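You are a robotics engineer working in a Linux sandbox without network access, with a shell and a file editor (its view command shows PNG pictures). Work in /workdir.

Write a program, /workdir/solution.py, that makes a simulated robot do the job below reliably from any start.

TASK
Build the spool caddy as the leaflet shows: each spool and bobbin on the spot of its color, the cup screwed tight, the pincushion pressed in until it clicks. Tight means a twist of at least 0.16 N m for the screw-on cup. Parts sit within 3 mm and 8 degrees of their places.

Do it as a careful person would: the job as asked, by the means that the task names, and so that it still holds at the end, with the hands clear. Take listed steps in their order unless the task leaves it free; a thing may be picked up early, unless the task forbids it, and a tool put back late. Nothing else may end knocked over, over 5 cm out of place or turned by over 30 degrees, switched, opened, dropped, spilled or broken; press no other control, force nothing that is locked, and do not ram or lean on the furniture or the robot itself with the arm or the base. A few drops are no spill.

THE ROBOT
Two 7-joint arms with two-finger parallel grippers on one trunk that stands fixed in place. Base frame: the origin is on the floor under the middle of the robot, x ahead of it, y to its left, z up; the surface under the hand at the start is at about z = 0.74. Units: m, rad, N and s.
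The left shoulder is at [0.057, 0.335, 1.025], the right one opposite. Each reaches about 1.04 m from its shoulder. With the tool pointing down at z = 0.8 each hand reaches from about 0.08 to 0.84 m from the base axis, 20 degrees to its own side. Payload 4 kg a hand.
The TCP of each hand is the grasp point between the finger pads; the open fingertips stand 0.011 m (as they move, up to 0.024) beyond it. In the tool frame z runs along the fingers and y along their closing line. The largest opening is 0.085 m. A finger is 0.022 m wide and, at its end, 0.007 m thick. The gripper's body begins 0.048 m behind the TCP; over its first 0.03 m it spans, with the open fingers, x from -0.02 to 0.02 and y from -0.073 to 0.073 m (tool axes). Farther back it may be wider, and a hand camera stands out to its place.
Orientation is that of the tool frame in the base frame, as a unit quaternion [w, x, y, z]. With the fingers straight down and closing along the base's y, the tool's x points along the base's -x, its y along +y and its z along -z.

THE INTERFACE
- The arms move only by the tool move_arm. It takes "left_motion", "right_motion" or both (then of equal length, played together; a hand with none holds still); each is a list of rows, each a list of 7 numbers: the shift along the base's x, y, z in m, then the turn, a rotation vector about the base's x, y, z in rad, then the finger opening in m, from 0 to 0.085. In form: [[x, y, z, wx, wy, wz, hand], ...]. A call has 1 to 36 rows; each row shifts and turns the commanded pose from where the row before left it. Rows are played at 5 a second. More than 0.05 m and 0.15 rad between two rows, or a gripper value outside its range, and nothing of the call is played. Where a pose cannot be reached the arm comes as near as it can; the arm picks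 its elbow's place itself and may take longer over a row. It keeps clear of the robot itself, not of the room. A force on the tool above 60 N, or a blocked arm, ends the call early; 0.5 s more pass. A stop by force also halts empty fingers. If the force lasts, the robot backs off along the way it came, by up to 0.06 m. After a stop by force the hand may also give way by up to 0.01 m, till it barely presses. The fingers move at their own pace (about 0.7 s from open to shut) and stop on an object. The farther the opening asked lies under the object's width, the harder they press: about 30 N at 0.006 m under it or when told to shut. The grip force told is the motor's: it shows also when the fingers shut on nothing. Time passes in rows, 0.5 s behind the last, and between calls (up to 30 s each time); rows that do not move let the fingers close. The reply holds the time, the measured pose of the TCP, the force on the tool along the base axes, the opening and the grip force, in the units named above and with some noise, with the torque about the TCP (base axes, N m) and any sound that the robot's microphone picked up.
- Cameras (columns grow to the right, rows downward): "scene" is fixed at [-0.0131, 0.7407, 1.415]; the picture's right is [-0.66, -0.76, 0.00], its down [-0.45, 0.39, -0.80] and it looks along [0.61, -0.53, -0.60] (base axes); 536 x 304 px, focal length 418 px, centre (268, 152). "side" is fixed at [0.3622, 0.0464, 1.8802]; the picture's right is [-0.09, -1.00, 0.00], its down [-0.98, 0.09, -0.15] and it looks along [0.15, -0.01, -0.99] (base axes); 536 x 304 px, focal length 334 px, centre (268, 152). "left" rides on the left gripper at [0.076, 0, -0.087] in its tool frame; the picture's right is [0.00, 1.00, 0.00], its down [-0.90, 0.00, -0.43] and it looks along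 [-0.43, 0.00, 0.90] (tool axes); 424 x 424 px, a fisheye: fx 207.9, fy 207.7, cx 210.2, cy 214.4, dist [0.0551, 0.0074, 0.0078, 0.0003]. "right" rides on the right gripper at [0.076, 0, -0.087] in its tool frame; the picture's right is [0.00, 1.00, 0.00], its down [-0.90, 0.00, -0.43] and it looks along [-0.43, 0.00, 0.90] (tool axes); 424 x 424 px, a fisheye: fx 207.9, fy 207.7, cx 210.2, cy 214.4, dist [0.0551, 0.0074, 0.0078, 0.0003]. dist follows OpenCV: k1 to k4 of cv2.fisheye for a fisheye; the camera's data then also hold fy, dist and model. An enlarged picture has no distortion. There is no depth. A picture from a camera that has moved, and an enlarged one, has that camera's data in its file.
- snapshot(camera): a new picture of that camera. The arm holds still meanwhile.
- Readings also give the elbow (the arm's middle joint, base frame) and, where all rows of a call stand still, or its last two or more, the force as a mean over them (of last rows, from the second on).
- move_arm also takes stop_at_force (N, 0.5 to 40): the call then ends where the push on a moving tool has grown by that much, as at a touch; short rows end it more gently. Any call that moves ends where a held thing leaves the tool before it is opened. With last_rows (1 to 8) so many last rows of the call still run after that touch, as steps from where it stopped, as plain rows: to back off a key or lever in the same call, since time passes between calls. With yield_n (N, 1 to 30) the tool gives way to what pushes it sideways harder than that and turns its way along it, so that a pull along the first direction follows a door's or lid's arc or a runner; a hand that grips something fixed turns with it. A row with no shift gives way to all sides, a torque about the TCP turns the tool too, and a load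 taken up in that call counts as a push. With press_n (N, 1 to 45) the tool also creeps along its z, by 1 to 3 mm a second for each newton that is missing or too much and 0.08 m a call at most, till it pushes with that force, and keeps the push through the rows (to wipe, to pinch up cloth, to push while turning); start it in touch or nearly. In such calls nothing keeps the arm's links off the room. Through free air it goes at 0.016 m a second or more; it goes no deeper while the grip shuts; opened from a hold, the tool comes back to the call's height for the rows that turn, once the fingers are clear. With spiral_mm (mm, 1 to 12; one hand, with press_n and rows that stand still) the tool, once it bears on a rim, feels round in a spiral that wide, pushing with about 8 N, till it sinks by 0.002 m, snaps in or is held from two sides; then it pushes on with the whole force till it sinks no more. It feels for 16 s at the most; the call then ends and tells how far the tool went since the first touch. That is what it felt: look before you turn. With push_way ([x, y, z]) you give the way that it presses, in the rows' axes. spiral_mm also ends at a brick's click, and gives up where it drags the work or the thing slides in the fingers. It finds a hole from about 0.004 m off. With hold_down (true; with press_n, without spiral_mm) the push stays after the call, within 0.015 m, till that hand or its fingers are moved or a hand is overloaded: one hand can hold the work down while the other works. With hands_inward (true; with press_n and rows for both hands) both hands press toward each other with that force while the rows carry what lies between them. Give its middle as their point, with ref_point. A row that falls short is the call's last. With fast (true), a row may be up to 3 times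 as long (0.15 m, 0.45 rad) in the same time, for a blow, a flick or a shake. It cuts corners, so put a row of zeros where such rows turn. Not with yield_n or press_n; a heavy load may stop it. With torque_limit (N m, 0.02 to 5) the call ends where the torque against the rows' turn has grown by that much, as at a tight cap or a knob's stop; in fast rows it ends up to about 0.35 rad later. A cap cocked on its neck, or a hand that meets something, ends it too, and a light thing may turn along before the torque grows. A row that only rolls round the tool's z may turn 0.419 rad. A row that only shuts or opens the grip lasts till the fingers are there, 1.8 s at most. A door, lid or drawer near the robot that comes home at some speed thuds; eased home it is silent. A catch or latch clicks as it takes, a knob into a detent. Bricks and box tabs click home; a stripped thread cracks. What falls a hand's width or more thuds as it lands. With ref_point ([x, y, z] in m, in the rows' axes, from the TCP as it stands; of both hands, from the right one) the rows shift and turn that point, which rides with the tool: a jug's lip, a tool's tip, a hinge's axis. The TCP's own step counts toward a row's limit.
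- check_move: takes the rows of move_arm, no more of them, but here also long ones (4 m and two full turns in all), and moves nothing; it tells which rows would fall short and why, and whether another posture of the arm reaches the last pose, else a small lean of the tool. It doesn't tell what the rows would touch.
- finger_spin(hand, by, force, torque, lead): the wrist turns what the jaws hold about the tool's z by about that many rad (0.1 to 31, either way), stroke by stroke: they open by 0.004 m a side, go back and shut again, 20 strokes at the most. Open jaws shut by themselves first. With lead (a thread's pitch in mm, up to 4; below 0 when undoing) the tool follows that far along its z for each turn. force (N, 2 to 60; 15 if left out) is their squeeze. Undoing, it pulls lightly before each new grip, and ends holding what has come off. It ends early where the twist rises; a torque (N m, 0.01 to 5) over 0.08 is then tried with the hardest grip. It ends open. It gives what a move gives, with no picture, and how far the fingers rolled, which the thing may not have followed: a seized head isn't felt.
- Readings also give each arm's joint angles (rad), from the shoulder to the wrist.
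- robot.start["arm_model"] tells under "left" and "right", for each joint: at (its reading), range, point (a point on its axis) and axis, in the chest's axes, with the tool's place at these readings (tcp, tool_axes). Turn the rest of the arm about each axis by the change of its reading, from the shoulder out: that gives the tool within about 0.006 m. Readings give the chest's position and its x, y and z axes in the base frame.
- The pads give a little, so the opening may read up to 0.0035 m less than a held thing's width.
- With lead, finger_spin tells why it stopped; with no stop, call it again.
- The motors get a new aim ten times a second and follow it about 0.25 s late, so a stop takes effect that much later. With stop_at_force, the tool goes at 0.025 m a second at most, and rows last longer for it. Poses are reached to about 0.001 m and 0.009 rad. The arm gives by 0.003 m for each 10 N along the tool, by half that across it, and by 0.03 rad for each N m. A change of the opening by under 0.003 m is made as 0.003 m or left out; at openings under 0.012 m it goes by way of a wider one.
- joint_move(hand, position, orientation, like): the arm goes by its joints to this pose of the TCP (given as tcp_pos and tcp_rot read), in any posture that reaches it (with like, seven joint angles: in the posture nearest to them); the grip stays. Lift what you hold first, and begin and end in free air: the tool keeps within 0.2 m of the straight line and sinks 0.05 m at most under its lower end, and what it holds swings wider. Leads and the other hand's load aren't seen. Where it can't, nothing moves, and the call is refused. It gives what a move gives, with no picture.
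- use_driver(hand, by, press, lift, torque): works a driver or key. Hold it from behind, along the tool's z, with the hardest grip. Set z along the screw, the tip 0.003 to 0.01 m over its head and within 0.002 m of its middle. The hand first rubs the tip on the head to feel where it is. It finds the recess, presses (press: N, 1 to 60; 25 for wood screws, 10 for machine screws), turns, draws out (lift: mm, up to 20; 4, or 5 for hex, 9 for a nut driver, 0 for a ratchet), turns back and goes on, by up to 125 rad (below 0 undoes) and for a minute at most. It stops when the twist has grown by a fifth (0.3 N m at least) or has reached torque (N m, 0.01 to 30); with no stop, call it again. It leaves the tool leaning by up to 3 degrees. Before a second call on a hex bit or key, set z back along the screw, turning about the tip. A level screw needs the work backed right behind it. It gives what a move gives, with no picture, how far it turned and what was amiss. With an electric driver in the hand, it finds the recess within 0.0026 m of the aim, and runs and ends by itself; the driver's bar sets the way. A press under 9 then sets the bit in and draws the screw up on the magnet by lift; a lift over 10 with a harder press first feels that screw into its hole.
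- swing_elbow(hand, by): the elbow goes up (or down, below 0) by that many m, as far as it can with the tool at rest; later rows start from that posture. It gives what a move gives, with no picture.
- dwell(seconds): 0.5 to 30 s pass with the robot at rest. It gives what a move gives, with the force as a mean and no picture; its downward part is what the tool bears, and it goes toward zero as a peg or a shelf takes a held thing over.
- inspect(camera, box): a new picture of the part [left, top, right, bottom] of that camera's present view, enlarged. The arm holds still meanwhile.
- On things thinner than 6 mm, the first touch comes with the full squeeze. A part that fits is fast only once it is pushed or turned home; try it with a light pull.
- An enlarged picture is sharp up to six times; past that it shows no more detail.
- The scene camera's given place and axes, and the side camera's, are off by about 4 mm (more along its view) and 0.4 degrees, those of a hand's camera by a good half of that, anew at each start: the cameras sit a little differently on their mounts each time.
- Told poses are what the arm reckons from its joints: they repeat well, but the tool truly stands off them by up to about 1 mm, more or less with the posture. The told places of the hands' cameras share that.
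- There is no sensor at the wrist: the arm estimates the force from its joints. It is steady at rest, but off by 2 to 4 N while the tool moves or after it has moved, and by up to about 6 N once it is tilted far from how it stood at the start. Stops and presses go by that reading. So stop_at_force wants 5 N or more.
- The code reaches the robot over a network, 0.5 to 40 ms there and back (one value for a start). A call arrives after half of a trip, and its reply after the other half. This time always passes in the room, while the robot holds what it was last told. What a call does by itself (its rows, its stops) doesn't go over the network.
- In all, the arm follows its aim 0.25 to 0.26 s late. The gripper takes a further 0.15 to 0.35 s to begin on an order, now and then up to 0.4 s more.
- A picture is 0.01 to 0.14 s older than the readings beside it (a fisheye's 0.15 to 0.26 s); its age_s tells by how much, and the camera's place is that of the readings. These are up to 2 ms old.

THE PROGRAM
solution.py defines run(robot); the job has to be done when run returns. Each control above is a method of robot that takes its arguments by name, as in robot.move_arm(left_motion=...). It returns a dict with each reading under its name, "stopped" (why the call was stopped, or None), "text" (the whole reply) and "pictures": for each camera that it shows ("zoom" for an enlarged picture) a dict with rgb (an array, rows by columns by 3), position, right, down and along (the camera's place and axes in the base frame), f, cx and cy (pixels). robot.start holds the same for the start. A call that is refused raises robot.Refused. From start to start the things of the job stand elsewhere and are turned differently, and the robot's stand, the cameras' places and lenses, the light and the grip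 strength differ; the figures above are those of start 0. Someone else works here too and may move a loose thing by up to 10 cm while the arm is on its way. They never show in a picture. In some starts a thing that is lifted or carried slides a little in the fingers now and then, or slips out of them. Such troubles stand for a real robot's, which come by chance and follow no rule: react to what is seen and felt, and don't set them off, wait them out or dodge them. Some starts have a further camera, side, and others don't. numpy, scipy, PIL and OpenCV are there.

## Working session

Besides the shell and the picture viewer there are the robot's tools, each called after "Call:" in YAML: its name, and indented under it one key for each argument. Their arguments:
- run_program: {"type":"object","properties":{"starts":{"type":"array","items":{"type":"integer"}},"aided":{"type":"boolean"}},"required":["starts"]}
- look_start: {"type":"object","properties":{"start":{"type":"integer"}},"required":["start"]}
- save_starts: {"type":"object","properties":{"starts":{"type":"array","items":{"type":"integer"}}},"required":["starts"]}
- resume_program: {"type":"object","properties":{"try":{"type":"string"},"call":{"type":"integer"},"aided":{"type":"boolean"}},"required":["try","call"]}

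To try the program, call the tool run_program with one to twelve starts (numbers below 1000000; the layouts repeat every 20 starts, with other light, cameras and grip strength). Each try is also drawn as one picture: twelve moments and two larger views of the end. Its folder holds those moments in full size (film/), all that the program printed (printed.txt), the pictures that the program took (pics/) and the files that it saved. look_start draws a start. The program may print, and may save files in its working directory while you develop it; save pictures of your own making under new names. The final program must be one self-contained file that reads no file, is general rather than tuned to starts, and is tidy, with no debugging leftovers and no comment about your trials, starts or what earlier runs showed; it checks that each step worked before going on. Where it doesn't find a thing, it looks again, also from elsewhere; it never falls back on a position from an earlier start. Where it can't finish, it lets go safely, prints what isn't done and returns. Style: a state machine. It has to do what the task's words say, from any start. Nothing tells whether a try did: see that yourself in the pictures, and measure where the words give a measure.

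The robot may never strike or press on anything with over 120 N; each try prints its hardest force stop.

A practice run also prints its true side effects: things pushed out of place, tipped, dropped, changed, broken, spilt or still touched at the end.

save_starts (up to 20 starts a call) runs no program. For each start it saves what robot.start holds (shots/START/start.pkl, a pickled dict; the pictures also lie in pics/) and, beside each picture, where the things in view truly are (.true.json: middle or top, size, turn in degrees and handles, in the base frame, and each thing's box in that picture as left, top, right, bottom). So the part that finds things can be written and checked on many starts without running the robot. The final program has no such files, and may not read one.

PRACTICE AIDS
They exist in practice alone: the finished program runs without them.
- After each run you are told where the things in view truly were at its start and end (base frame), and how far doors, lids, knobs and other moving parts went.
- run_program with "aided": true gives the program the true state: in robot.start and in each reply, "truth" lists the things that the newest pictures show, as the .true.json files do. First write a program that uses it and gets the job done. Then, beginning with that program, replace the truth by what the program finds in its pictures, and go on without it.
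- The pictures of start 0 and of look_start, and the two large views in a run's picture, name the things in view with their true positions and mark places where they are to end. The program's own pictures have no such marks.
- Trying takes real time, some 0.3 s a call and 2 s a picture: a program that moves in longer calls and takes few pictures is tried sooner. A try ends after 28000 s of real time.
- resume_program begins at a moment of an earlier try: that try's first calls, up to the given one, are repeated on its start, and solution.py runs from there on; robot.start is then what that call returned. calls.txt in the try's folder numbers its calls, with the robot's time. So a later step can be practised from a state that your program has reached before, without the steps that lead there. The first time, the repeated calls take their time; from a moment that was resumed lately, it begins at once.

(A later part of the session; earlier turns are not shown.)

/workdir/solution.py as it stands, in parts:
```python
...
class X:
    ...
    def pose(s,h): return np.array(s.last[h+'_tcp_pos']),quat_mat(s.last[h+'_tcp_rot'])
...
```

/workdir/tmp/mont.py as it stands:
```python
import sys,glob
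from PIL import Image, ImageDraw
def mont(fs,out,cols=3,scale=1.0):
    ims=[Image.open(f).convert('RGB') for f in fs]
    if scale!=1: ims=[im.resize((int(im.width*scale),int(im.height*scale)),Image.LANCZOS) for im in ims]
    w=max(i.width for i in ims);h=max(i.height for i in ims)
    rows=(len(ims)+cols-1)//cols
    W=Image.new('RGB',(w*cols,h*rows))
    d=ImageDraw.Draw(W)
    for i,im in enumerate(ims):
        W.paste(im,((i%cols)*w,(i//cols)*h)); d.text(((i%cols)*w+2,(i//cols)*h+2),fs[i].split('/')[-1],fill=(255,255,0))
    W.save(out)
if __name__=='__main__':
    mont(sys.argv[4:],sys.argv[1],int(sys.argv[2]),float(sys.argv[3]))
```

View /workdir/tmp/a.png

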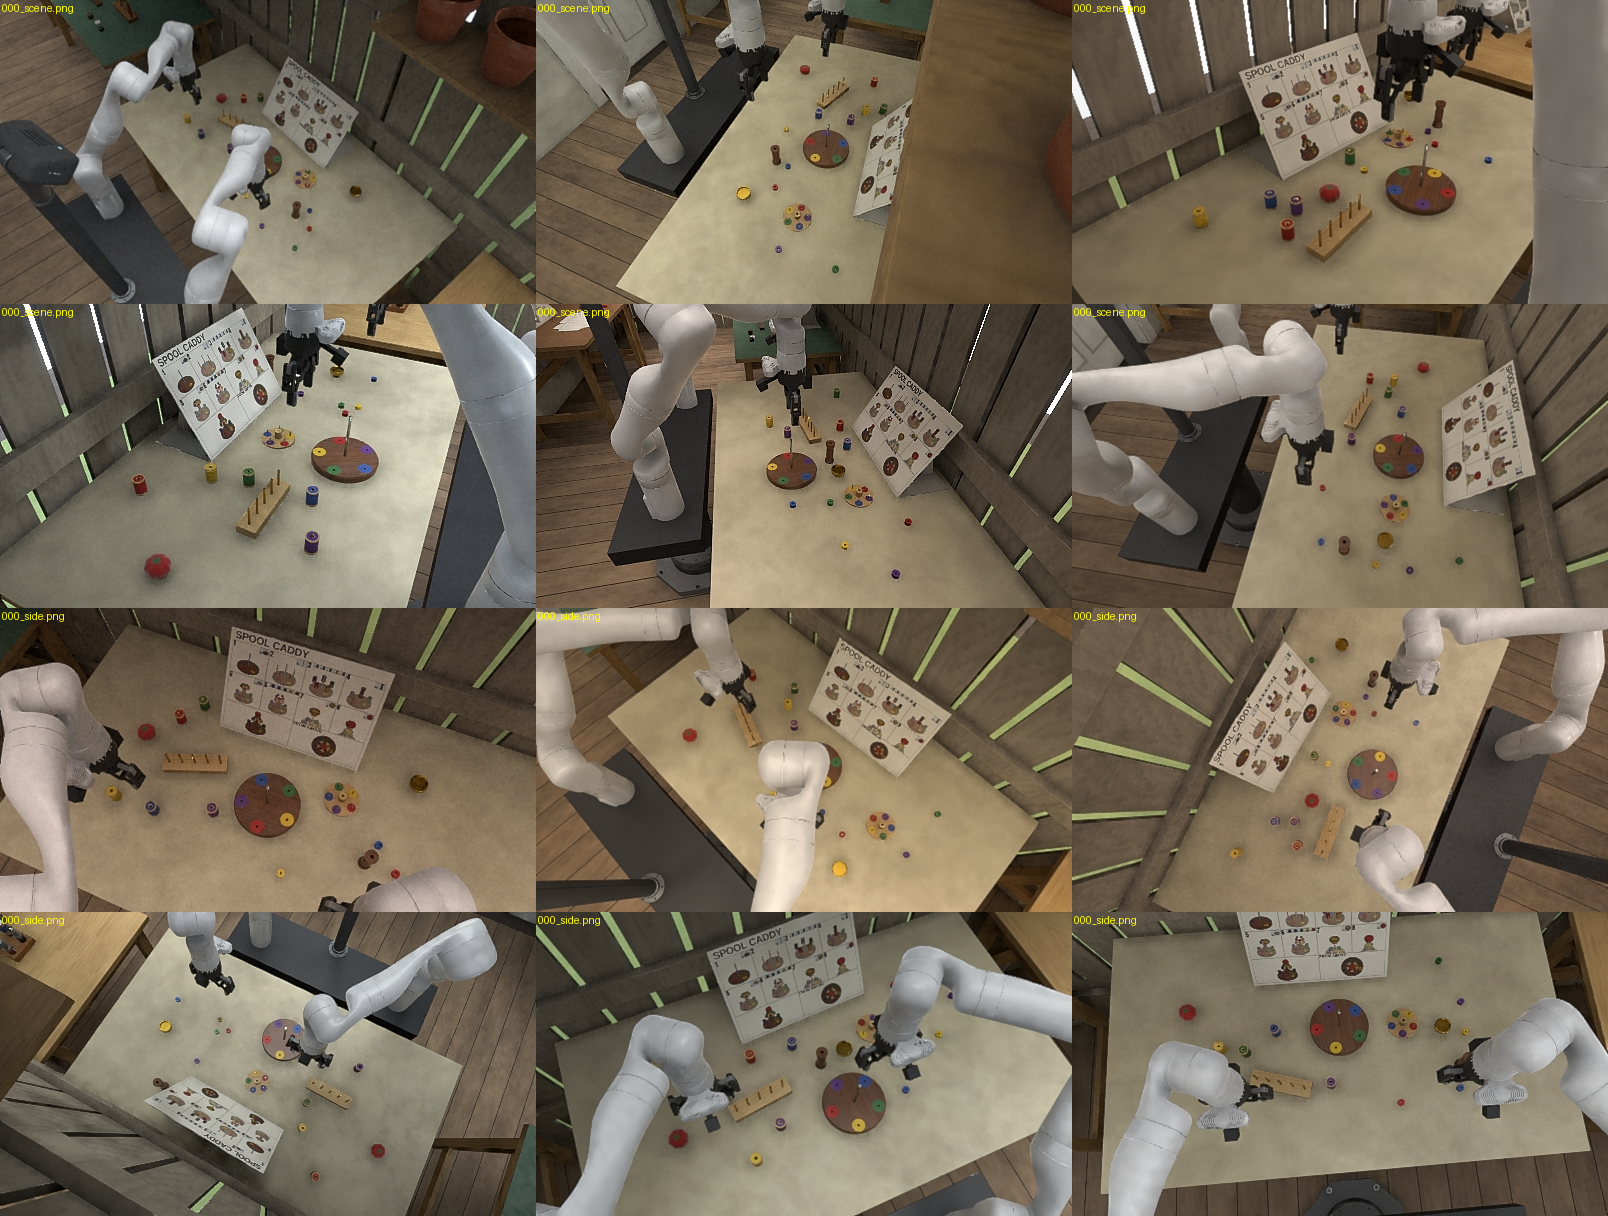

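```bash
cd /workdir; python3 - <<'E'
import pickle,numpy as np
np.set_printoptions(precision=3,suppress=True)
def ray(i,c,u,v):
    p=pickle.load(open(f'shots/{i}/start.pkl','rb'))['pictures'][c]
    d=p['right']*(u-p['cx'])/p['f']+p['down']*(v-p['cy'])/p['f']+p['along']
    return p['position'],d
for (i,c,u,v) in [(1,'scene',375,42),(1,'scene',535,148),(6,'scene',392,0),(6,'scene',335,303),(17,'side',72,88)]:
    o,d=ray(i,c,u,v)
    print(i,c,[ (o+d*(z-o[2])/d[2]).round(3).tolist() for z in (1.3,1.4,1.5,1.55)])
for (i,c,u,v) in [(1,'scene',243,45),(1,'scene',458,225),(6,'scene',80,285),(6,'scene',258,38),(10,'side',42,28),(10,'side',30,280),(10,'side',518,238),(17,'side',40,170),(17,'side',370,303)]:
    o,d=ray(i,c,u,v); print('table',i,(o+d*(0.74-o[2])/d[2]))
E
```

```text
1 scene [[1.048, -0.005, 1.3], [0.941, -0.079, 1.4], [0.834, -0.152, 1.5], [0.781, -0.189, 1.55]]
1 scene [[1.068, -0.596, 1.3], [0.959, -0.606, 1.4], [0.85, -0.617, 1.5], [0.795, -0.622, 1.55]]
6 scene [[0.795, -0.006, 1.3], [0.782, -0.242, 1.4], [0.769, -0.479, 1.5], [0.763, -0.597, 1.55]]
6 scene [[0.802, -0.677, 1.3], [0.787, -0.697, 1.4], [0.772, -0.718, 1.5], [0.764, -0.729, 1.55]]
17 side [[0.759, -0.422, 1.3], [0.769, -0.336, 1.4], [0.778, -0.25, 1.5], [0.783, -0.207, 1.55]]
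table 1 [1.057 0.831 0.74 ]
table 1 [ 1.094 -0.565  0.74 ]
table 6 [ 0.188 -0.766  0.74 ]
table 6 [0.205 0.597 0.74 ]
table 10 [1.09  0.708 0.74 ]
table 10 [0.303 0.709 0.74 ]
table 10 [ 0.295 -0.685  0.74 ]
table 17 [ 1.053 -0.8    0.74 ]
table 17 [0.883 0.553 0.74 ]
```

```bash
mkdir -p /workdir/src && cd /workdir/src && cat > a_head.py <<'E'
"""Builds the spool caddy: pins, spools, column, deck, bobbins, cup and pincushion.

The hand cameras map the table, every part is measured again before it is gripped and while it
is held, and every fit is made with a force stop and checked before the fingers let go.
"""
import math
from dataclasses import dataclass, field

import cv2
import numpy as np
from scipy.optimize import least_squares
from scipy.spatial.transform import Rotation

MM = 1e-3
TABLE = 0.74
UP = np.array([0.0, 0.0, 1.0])


class Trouble(Exception):
    """A step did not come out as it should."""


def wrap(angle):
    return (angle + np.pi) % (2 * np.pi) - np.pi


def unit(v):
    return v / np.maximum(np.linalg.norm(v, axis=-1, keepdims=True), 1e-12)


def dot(a, b):
    return (a * b).sum(-1)


def level(angle):
    """The level unit vectors with these headings."""
    angle = np.asarray(angle, float)
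    return np.stack([np.cos(angle), np.sin(angle), 0 * angle], -1)


def turn(vector):
    return Rotation.from_rotvec(vector).as_matrix()


def frames(poses):
    """Tool axes of poses (x, y, z, heading, tilt).

    The heading points to the camera's side of the hand, and the fingers lean that way by the tilt.
    """
    ahead, tilt = level(poses[..., 3]), poses[..., 4:5]
    x = ahead * np.cos(tilt) + UP * np.sin(tilt)
    z = ahead * np.sin(tilt) - UP * np.cos(tilt)
    return np.stack([x, np.cross(z, x), z], -1)


def fingertip(opening):
    """How far the fingertips stand beyond the TCP."""
    return math.sqrt(0.057 ** 2 - (opening / 2 - 0.0052) ** 2) - 0.0325


E
cat > d_hand.py <<'E'
class Hand:
    """One arm with its gripper and its camera."""

    UPPER_ARM, FOREARM, WRIST_TO_TCP = 0.4208, 0.3143, 0.3095
    CAMERA_AT = np.array([0.076, 0.0, -0.087])

    def __init__(self, robot, name, readings):
        self.robot, self.name, self.readings = robot, name, readings
        self.side = 1 if name == "left" else -1
        self.shoulder = np.array([0.06, 0.33 * self.side, readings["chest position"][2]])
        self.opening = 0.085
        self.mount = np.zeros(6)
        self.lens = robot.start["pictures"][name]
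        self.lens_axes = self.tool_axes().T @ camera_axes(self.lens)
        self.pose, self.axes = self.measured(), self.tool_axes()

    def read(self, what):
        return np.array(self.readings[f"{self.name}_{what}"], float)

    def tool_axes(self):
        w, x, y, z = self.read("tcp_rot")
        return Rotation.from_quat([x, y, z, w]).as_matrix()

    def measured(self):
        """The pose as read, with the heading counted along the wrist's range of turning."""
        at, axes = self.read("tcp_pos"), self.tool_axes()
        forearm = at - self.WRIST_TO_TCP * axes[:, 2] - self.read("elbow")
        rough = math.atan2(forearm[1], forearm[0]) - self.side * self.read("joint angles")[6]
        heading = rough + wrap(math.atan2(axes[0, 1], -axes[1, 1]) - rough)
        return np.array([*at, heading, math.atan2(axes[2, 0], -axes[2, 2])])

    def bearing(self, place):
        return math.atan2(place[1] - self.shoulder[1], place[0] - self.shoulder[0])

    def elbow_and_wrist(self, poses):
        """Both from the shoulder, with the elbow as high as it goes."""
        wrist = poses[..., :3] - self.WRIST_TO_TCP * frames(poses)[..., 2] - self.shoulder
        span, way = np.linalg.norm(wrist, axis=-1, keepdims=True), unit(wrist)
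        along = (self.UPPER_ARM ** 2 - self.FOREARM ** 2 + span ** 2) / (2 * span)
        rise = np.sqrt(np.maximum(self.UPPER_ARM ** 2 - along ** 2, 0))
        return way * along + unit(UP - way * way[..., 2:]) * rise, wrist

    def ease(self, poses):
        """Room left to the nearest joint limit or singular posture: below 0 a pose is not used."""
        axes = frames(poses)
        elbow, wrist = self.elbow_and_wrist(poses)
        span, forearm = np.linalg.norm(wrist, axis=-1), unit(wrist - elbow)
        hinge = unit(np.cross(axes[..., 2], forearm))
        bend = np.arccos(np.clip(dot(forearm, axes[..., 2]), -1, 1))
        twist = np.arccos(np.clip(dot(hinge, unit(np.cross(wrist, UP))), -1, 1))
        roll = np.arccos(np.clip(dot(hinge, axes[..., 1]), -1, 1))
        return np.min([(0.718 - span) * 10, (span - 0.28) * 10, bend - 0.35, 1.9 - bend,
                       1.4 - twist, 2.6 - roll], axis=0)

    def call(self, control, **arguments):
        reply = getattr(self.robot, control)(**arguments)
        self.readings.update(reply)
        return reply

    def move(self, *waypoints, opening=None, step=0.045, rest=1, **stops):
        """Goes through the waypoints in straight lines; returns why it was stopped, or None."""
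        if opening is not None:
            self.opening = float(np.clip(opening, 0, 0.085))
        path = [self.pose]
        for goal in waypoints:
            way = goal - path[-1]
            count = max(np.linalg.norm(way[:3]) / step, np.linalg.norm(way[3:]) / 0.14, 1)
            path.extend(np.linspace(path[-1], goal, math.ceil(count) + 1)[1:])
        path = np.array(path + [path[-1]] * rest)
        axes = frames(path)
        axes[0] = self.axes
        turns = Rotation.from_matrix(axes[1:] @ axes[:-1].transpose(0, 2, 1)).as_rotvec()
        rows = [[*shift, *spin, self.opening] for shift, spin
                in zip(np.diff(path[:, :3], axis=0).tolist(), turns.tolist())]
        for first in range(0, len(rows), 36):
            reply = self.call("move_arm", **{f"{self.name}_motion": rows[first:first + 36]}, **stops)
            if reply["stopped"]:
                self.pose, self.axes = self.measured(), self.tool_axes()
                return reply["stopped"]
        self.pose, self.axes = path[-1], axes[-1]
        return None

    def go(self, *waypoints, **options):
        """A move through free air, which has to arrive."""
        stopped = self.move(*waypoints, **options)
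        if stopped:
            raise Trouble(f"the {self.name} arm was stopped: {stopped}")
        off = self.measured() - self.pose
        if np.linalg.norm(off[:3]) > 1.3 * MM or np.linalg.norm(off[3:]) > 0.012:
            self.pose, self.axes = self.measured(), self.tool_axes()
        else:
            self.pose = self.pose + 0.3 * np.array([*off[:3], 0, 0])
        if np.linalg.norm(off[:3]) > 20 * MM or np.linalg.norm(off[3:]) > 0.1:
            raise Trouble(f"the {self.name} arm fell short of its pose")

    def raise_elbow(self):
        missing = self.shoulder[2] + self.elbow_and_wrist(self.pose)[0][2] - self.read("elbow")[2]
        if missing > 0.02:
            self.call("swing_elbow", hand=self.name, by=float(missing))

    def look(self):
        return View(self.robot.snapshot(camera=self.name)["pictures"][self.name], self.mount)

    def expected_view(self):
        """The camera as it stands now, without taking a picture."""
        axes = self.tool_axes()
        right, down, along = (axes @ self.lens_axes).T
        position = self.read("tcp_pos") + axes @ self.CAMERA_AT
        return View({**self.lens, "position": position, "right": right, "down": down, "along": along},
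                    self.mount)

    def zoom(self, points):
        """An enlarged picture that holds these points."""
        pixels = self.expected_view().project(points)
        size = self.lens["rgb"].shape[0]
        half = int(np.clip(np.ptp(pixels, axis=0).max() / 2 + 8, size / 12, size / 2))
        u, v = np.clip((pixels.min(0) + pixels.max(0)) / 2, half, size - half).astype(int).tolist()
        reply = self.robot.inspect(camera=self.name, box=[u - half, v - half, u + half, v + half])
        return View(reply["pictures"]["zoom"], self.mount)


E
cat > b_view.py <<'E'
def camera_axes(picture):
    u, _, vt = np.linalg.svd(np.column_stack([picture["right"], picture["down"], picture["along"]]))
    return u @ vt


class View:
    """A picture with its camera, corrected for how the camera sits on its mount."""

    def __init__(self, picture, mount):
        self.picture, self.rgb = picture, picture["rgb"]
        self.told_axes, self.told_place = camera_axes(picture), np.array(picture["position"], float)
        self.centre = np.array([picture["cx"], picture["cy"]]) - 0.5
        self.focal = np.array([picture["f"], picture.get("fy", picture["f"])])
        self.fisheye = picture.get("model") == "fisheye"
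        self.remount(mount)

    def remount(self, mount):
        self.place = self.told_place + self.told_axes @ mount[:3]
        self.axes = self.told_axes @ turn(mount[3:])
        return self

    def lens_radius(self, angle):
        return angle * np.polyval([*self.picture["dist"][::-1], 1], angle ** 2)

    def project(self, points):
        seen = (points - self.place) @ self.axes
        if not self.fisheye:
            return self.centre + self.focal * seen[..., :2] / seen[..., 2:]
        off = np.maximum(np.hypot(seen[..., :1], seen[..., 1:2]), 1e-9)
        radius = self.lens_radius(np.arctan2(off, seen[..., 2:]))
        return self.centre + self.focal * seen[..., :2] * radius / off

    def rays(self, pixels):
        flat = (pixels - self.centre) / self.focal
        radius = np.linalg.norm(flat, axis=-1, keepdims=True)
        angles = np.linspace(0, 1.5, 300)
        angle = np.interp(radius, self.lens_radius(angles), angles) if self.fisheye else np.arctan(radius)
        return np.concatenate([unit(flat) * np.sin(angle), np.cos(angle)], -1) @ self.axes.T

    def on_level(self, pixels, height):
        """Where the rays of these pixels meet a level plane."""
        rays = self.rays(pixels)
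        return self.place + rays * (height - self.place[2]) / np.minimum(rays[..., 2:], -1e-3)


E
cat > ../dev/rec.py <<'E'
import pickle, time, traceback
LOG = open('log.txt', 'w')
def say(*a): print(*a, file=LOG, flush=True)
class Rec:
    def __init__(s, r):
        s._r = r; s.start = r.start; s.Refused = r.Refused; s.log = [('start', {}, r.start)]
    def __getattr__(s, name):
        f = getattr(s._r, name)
        def call(**k):
            r = f(**k); s.log.append((name, k, r))
            if 'left_tcp_pos' in r:
                h = k.get('hand') or ('left' if 'left_motion' in k else 'right')
                ex = {a: b for a, b in k.items() if 'motion' not in a and a != 'hand'}
                say(f"  #{len(s.log)-1} {name} {h[0]} n={len(k.get(h+'_motion',[]))} {ex or ''} t={r['time']} p{r[h+'_tcp_pos']} F{r[h+'_contact_force']} Tz{r[h+'_wrist_torque'][2]} op{r[h+'_opening']} g{r[h+'_grip_force']} q{np.round(r[h+'_joint angles'],2).tolist()} {r['stopped'] or ''} {r.get('heard') or ''}")
            else: say(f"  #{len(s.log)-1} {name} {k}")
            return r
        return call
    def save(s):
        out=[]
        for n,k,r in s.log:
            r=dict(r); pics={}
            for c,p in r.get('pictures',{}).items():
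                p=dict(p); p['png']=cv2.imencode('.png',p.pop('rgb'))[1]; pics[c]=p
            r['pictures']=pics; out.append((n,k,r))
        pickle.dump(out, open('log.pkl', 'wb'))
E
cat > ../dev/e7.py <<'E'
def run(robot):
    robot=Rec(robot); rd=dict(robot.start)
    H=[Hand(robot,n,rd) for n in('left','right')]
    try:
        base=[t for t in robot.start['truth'] if t['name']=='caddy base'][0]['centre']
        for h in H:
            s=h.side; say(h.name,h.pose)
            h.go(np.array([h.pose[0],h.pose[1],1.08,*h.pose[3:]]),np.array([0.42,s*0.48,1.08,0,0]),rest=2); h.look()
        for h in H:
            s=h.side
            h.go(np.array([0.50,s*0.10,1.08,0,0.15]),rest=2); h.look()
            if s==1:
                h.go(np.array([0.60,0.10,1.1,0,0.9]),rest=2)
                h.zoom(np.array([[base[0]+0.2,base[1]-0.22,0.76],[base[0]+0.2,base[1]+0.22,0.76],[base[0]+0.33,base[1],1.0]]))
            h.go(np.array([0.72,s*0.36,1.08,0,0.3]),rest=2); h.look()
            h.go(np.array([0.42,s*0.48,1.08,0,0]))
            say(h.ease(h.pose), h.shoulder+h.elbow_and_wrist(h.pose)[0], h.read('elbow'))
            h.raise_elbow(); say(h.read('elbow'))
    finally: robot.save()
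E
cd /workdir; cat src/a_head.py src/b_view.py src/d_hand.py dev/rec.py dev/e7.py > solution.py; python3 -c "import ast;ast.parse(open('solution.py').read())"
```

```text
(no output)
```

Call:
run_program:
  starts: [0,1]
  aided: true

```text
start 0: the program ran to its end; ended at 29 s after 16 calls; force stops 0; side effects: none; picture: runs/010_start0/film.png
truly, at the start (base frame, m): caddy base middle [0.653, 0.1, 0.815], turned -90.0 degrees; spool pin middle [0.605, 0.382, 0.778], turned -90.0 degrees; quilting spool middle [0.669, 0.328, 0.762], turned 28.0 degrees; plastic bobbin middle [0.719, -0.047, 0.746], turned 178.0 degrees; spool pin middle [0.605, 0.346, 0.778], turned -90.0 degrees; quilting spool middle [0.68, 0.231, 0.762], turned 114.0 degrees; plastic bobbin middle [0.461, -0.193, 0.746], turned -154.0 degrees; spool pin middle [0.605, 0.31, 0.778], turned -90.0 degrees; quilting spool middle [0.46, 0.314, 0.762], turned -101.0 degrees; plastic bobbin middle [0.776, -0.05, 0.746], turned -43.0 degrees; spool pin middle [0.605, 0.274, 0.778], turned -90.0 degrees; quilting spool middle [0.771, 0.243, 0.762], turned -37.0 degrees; plastic bobbin middle [0.646, -0.3, 0.746], turned 106.0 degrees; spool pin middle [0.605, 0.238, 0.778], turned -90.0 degrees; quilting spool middle [0.557, 0.448, 0.762], turned -149.0 degrees; plastic bobbin middle [0.808, -0.177, 0.746], turned 178.0 degrees
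truly, at the end (base frame, m): caddy base middle [0.653, 0.1, 0.815], turned -90.0 degrees; spool pin middle [0.605, 0.382, 0.778], turned -90.0 degrees; quilting spool middle [0.669, 0.328, 0.762], turned 28.0 degrees; plastic bobbin middle [0.719, -0.047, 0.746], turned 178.0 degrees; spool pin middle [0.605, 0.346, 0.778], turned -90.0 degrees; quilting spool middle [0.68, 0.231, 0.762], turned 114.0 degrees; plastic bobbin middle [0.461, -0.193, 0.746], turned -154.0 degrees; spool pin middle [0.605, 0.31, 0.778], turned -90.0 degrees; quilting spool middle [0.46, 0.314, 0.762], turned -101.0 degrees; plastic bobbin middle [0.776, -0.05, 0.746], turned -43.0 degrees; spool pin middle [0.605, 0.274, 0.778], turned -90.0 degrees; quilting spool middle [0.771, 0.243, 0.762], turned -37.0 degrees; plastic bobbin middle [0.646, -0.3, 0.746], turned 106.0 degrees; spool pin middle [0.605, 0.238, 0.778], turned -90.0 degrees; quilting spool middle [0.557, 0.448, 0.762], turned -149.0 degrees; plastic bobbin middle [0.808, -0.177, 0.746], turned 178.0 degrees

start 1: the program ran to its end; ended at 30 s after 16 calls; force stops 0; side effects: none; picture: runs/010_start1/film.png
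truly, at the start (base frame, m): caddy base middle [0.671, 0.14, 0.815], turned -91.0 degrees; spool pin middle [0.683, 0.44, 0.778], turned -70.0 degrees; quilting spool middle [0.823, 0.476, 0.762], turned 156.0 degrees; plastic bobbin middle [0.624, -0.229, 0.746], turned 157.0 degrees; spool pin middle [0.695, 0.406, 0.778], turned -70.0 degrees; quilting spool middle [0.542, 0.534, 0.762], turned -37.0 degrees; plastic bobbin middle [0.517, 0.041, 0.746], turned -4.0 degrees; spool pin middle [0.708, 0.372, 0.778], turned -70.0 degrees; quilting spool middle [0.892, 0.433, 0.762], turned 105.0 degrees; plastic bobbin middle [0.528, -0.255, 0.746], turned -178.0 degrees; spool pin middle [0.72, 0.339, 0.778], turned -70.0 degrees; quilting spool middle [0.544, 0.418, 0.762], turned -107.0 degrees; plastic bobbin middle [0.678, -0.17, 0.746], turned 123.0 degrees; spool pin middle [0.733, 0.305, 0.778], turned -70.0 degrees; quilting spool middle [0.6, 0.268, 0.762], turned 73.0 degrees; plastic bobbin middle [0.486, -0.105, 0.746], turned -173.0 degrees
truly, at the end (base frame, m): caddy base middle [0.671, 0.14, 0.815], turned -91.0 degrees; quilting spool middle [0.823, 0.476, 0.762], turned 156.0 degrees; plastic bobbin middle [0.624, -0.229, 0.746], turned 157.0 degrees; quilting spool middle [0.542, 0.534, 0.762], turned -37.0 degrees; plastic bobbin middle [0.517, 0.041, 0.746], turned -4.0 degrees; quilting spool middle [0.892, 0.433, 0.762], turned 105.0 degrees; plastic bobbin middle [0.528, -0.255, 0.746], turned -178.0 degrees; quilting spool middle [0.544, 0.418, 0.762], turned -107.0 degrees; plastic bobbin middle [0.678, -0.17, 0.746], turned 123.0 degrees; quilting spool middle [0.6, 0.268, 0.762], turned 73.0 degrees; plastic bobbin middle [0.486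, -0.105, 0.746], turned -173.0 degrees; turned column middle [0.622, -0.149, 0.783], turned -152.0 degrees; bobbin deck middle [0.764, -0.042, 0.755], turned -60.0 degrees; screw-on cup middle [0.878, -0.224, 0.754], turned 46.0 degrees; caddy pincushion middle [0.742, 0.547, 0.759], turned 170.0 degrees; pin block middle [0.708, 0.372, 0.751], turned -70.0 degrees
```

```bash
cd /workdir; cat runs/010_start0/log.txt; ls runs/010_start0 runs/010_start0/pics; python3 tmp/mont.py tmp/a.png 4 1.0 $(ls runs/010_start0/pics/*.png | grep -v /000_) runs/010_start1/pics/*zoom*.png
```

```text
left [ 0.4629      0.2847      1.0822     -3.14159265  0.        ]
  #1 move_arm l n=26  t=5.8 p[0.4191, 0.4802, 1.08] F[-0.3, 0.8, 0.9] Tz0.17 op0.0853 g0.0 q[-0.6, 0.2, -0.25, 1.53, 0.05, 1.42, 0.35]  
  #2 snapshot {'camera': 'left'}
right [ 0.4407     -0.1311      1.0546      3.13959265  0.        ]
  #3 move_arm r n=26  t=11.5 p[0.4201, -0.4808, 1.08] F[-0.8, 0.2, 1.9] Tz-0.07 op0.0853 g0.1 q[-0.37, 0.19, 0.04, 1.54, -0.01, 1.41, 0.41]  
  #4 snapshot {'camera': 'right'}
  #5 move_arm l n=11  t=14.3 p[0.4991, 0.0997, 1.08] F[0.0, 0.8, -0.2] Tz0.05 op0.0853 g0.1 q[0.19, 0.39, -0.52, 1.32, 0.29, 1.36, -0.71]  
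  #6 snapshot {'camera': 'left'}
  #7 move_arm l n=8  t=16.5 p[0.5998, 0.1, 1.0998] F[-2.5, 1.5, -0.7] Tz-0.05 op0.0853 g0.1 q[0.5, 0.24, -0.19, 1.8, 1.1, 0.63, -1.44]  
  #8 inspect {'camera': 'left', 'box': [119, 47, 299, 227]}
  #9 move_arm l n=9  t=19.1 p[0.7197, 0.3597, 1.0803] F[0.4, 1.4, 0.1] Tz0.03 op0.0853 g0.0 q[-0.32, 0.73, -0.68, 0.85, 0.49, 1.38, -0.19]  
  #10 snapshot {'camera': 'left'}
  #11 move_arm l n=9  t=21.4 p[0.4191, 0.4799, 1.0809] F[0.2, 1.1, -0.9] Tz0.01 op0.0853 g0.1 q[-0.99, 0.27, -0.78, 1.52, 0.19, 1.44, 0.2]  
0.48291081874483277 [0.13305074 0.36045456 1.43789015] [0.113  0.4231 1.4319]
[0.113  0.4231 1.4319]
  #12 move_arm r n=11  t=24.2 p[0.5002, -0.1008, 1.0803] F[-0.9, -1.3, 0.7] Tz-0.18 op0.0853 g0.0 q[0.37, 0.36, -0.24, 1.33, 0.17, 1.34, -0.62]  
  #13 snapshot {'camera': 'right'}
  #14 move_arm r n=10  t=26.7 p[0.72, -0.3611, 1.0805] F[-1.7, 2.3, 1.4] Tz-0.3 op0.0853 g0.1 q[-0.12, 0.66, -0.16, 0.86, 0.09, 1.33, 0.01]  
  #15 snapshot {'camera': 'right'}
  #16 move_arm r n=9  t=29.2 p[0.4194, -0.4806, 1.0801] F[0.9, 0.9, 0.5] Tz-0.22 op0.0853 g0.0 q[-0.52, 0.2, -0.15, 1.53, 0.03, 1.42, 0.37]  
0.4835629605961911 [ 0.13321858 -0.36055963  1.43785269] [ 0.1279 -0.3749  1.4381]
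[ 0.1279 -0.3749  1.4381]
runs/010_start0:
calls.txt
film
film.png
log.pkl
log.txt
pics
printed.txt
solution.py

runs/010_start0/pics:
000_left.json
000_left.png
000_right.json
000_right.png
000_scene.json
000_scene.png
000_side.json
000_side.png
003_left.json
003_left.png
006_right.json
006_right.png
008_left.json
008_left.png
011_zoom.json
011_zoom.png
013_left.json
013_left.png
017_right.json
017_right.png
019_right.json
019_right.png
```

View /workdir/tmp/a.png

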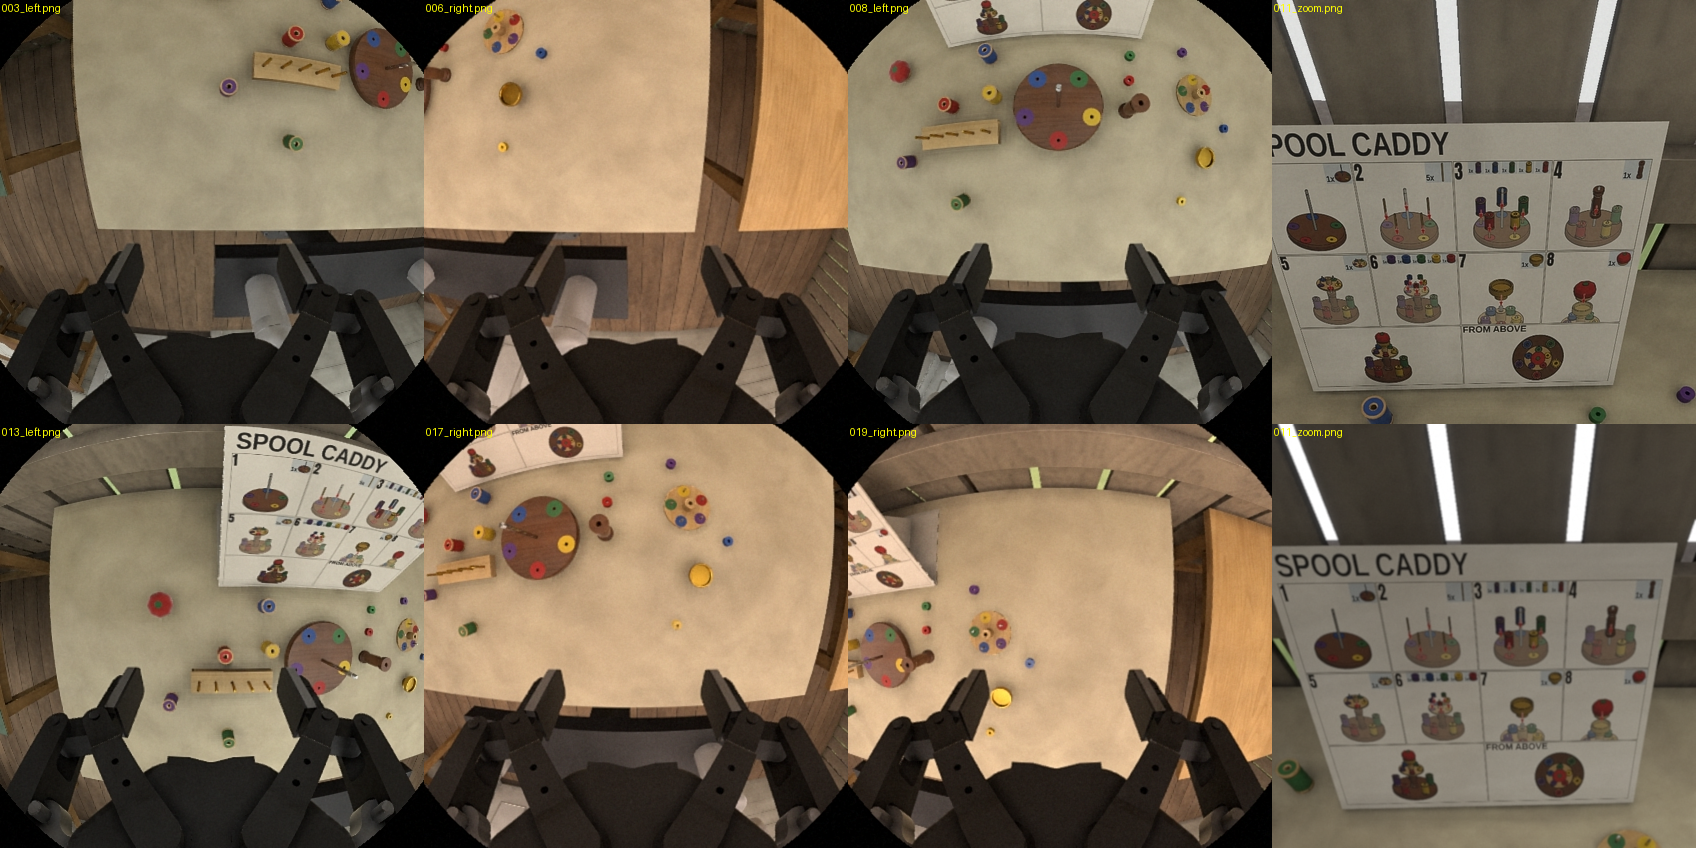

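```bash
cd /workdir; cat > dev/e7.py <<'E'
def run(robot):
    robot=Rec(robot); rd=dict(robot.start)
    H=[Hand(robot,n,rd) for n in('left','right')]
    try:
        base=[t for t in robot.start['truth'] if t['name']=='caddy base'][0]['centre']
        for h in H:
            s=h.side; say(h.name,h.pose)
            h.go(np.array([h.pose[0],h.pose[1],1.08,*h.pose[3:]]),np.array([0.42,s*0.45,1.08,0,0.25]),rest=2); h.look()
        for h in H:
            s=h.side
            h.go(np.array([0.52,s*0.10,1.08,0,0.3]),rest=2); h.look()
            if s==1:
                h.go(np.array([0.60,0.10,1.1,0,0.9]),rest=2)
                h.zoom(np.array([[base[0]+0.2,base[1]-0.22,0.76],[base[0]+0.2,base[1]+0.22,0.76],[base[0]+0.33,base[1],1.0]]))
            h.go(np.array([0.72,s*0.38,1.08,0,0.3]),rest=2); h.look()
            for box in ([0,40,212,252],[212,40,424,252]): robot.inspect(camera=h.name,box=box)
            h.go(np.array([0.42,s*0.45,1.08,0,0.25]))
    finally: robot.save()
E
cat src/a_head.py src/b_view.py src/d_hand.py dev/rec.py dev/e7.py > solution.py
```

```text
(no output)
```

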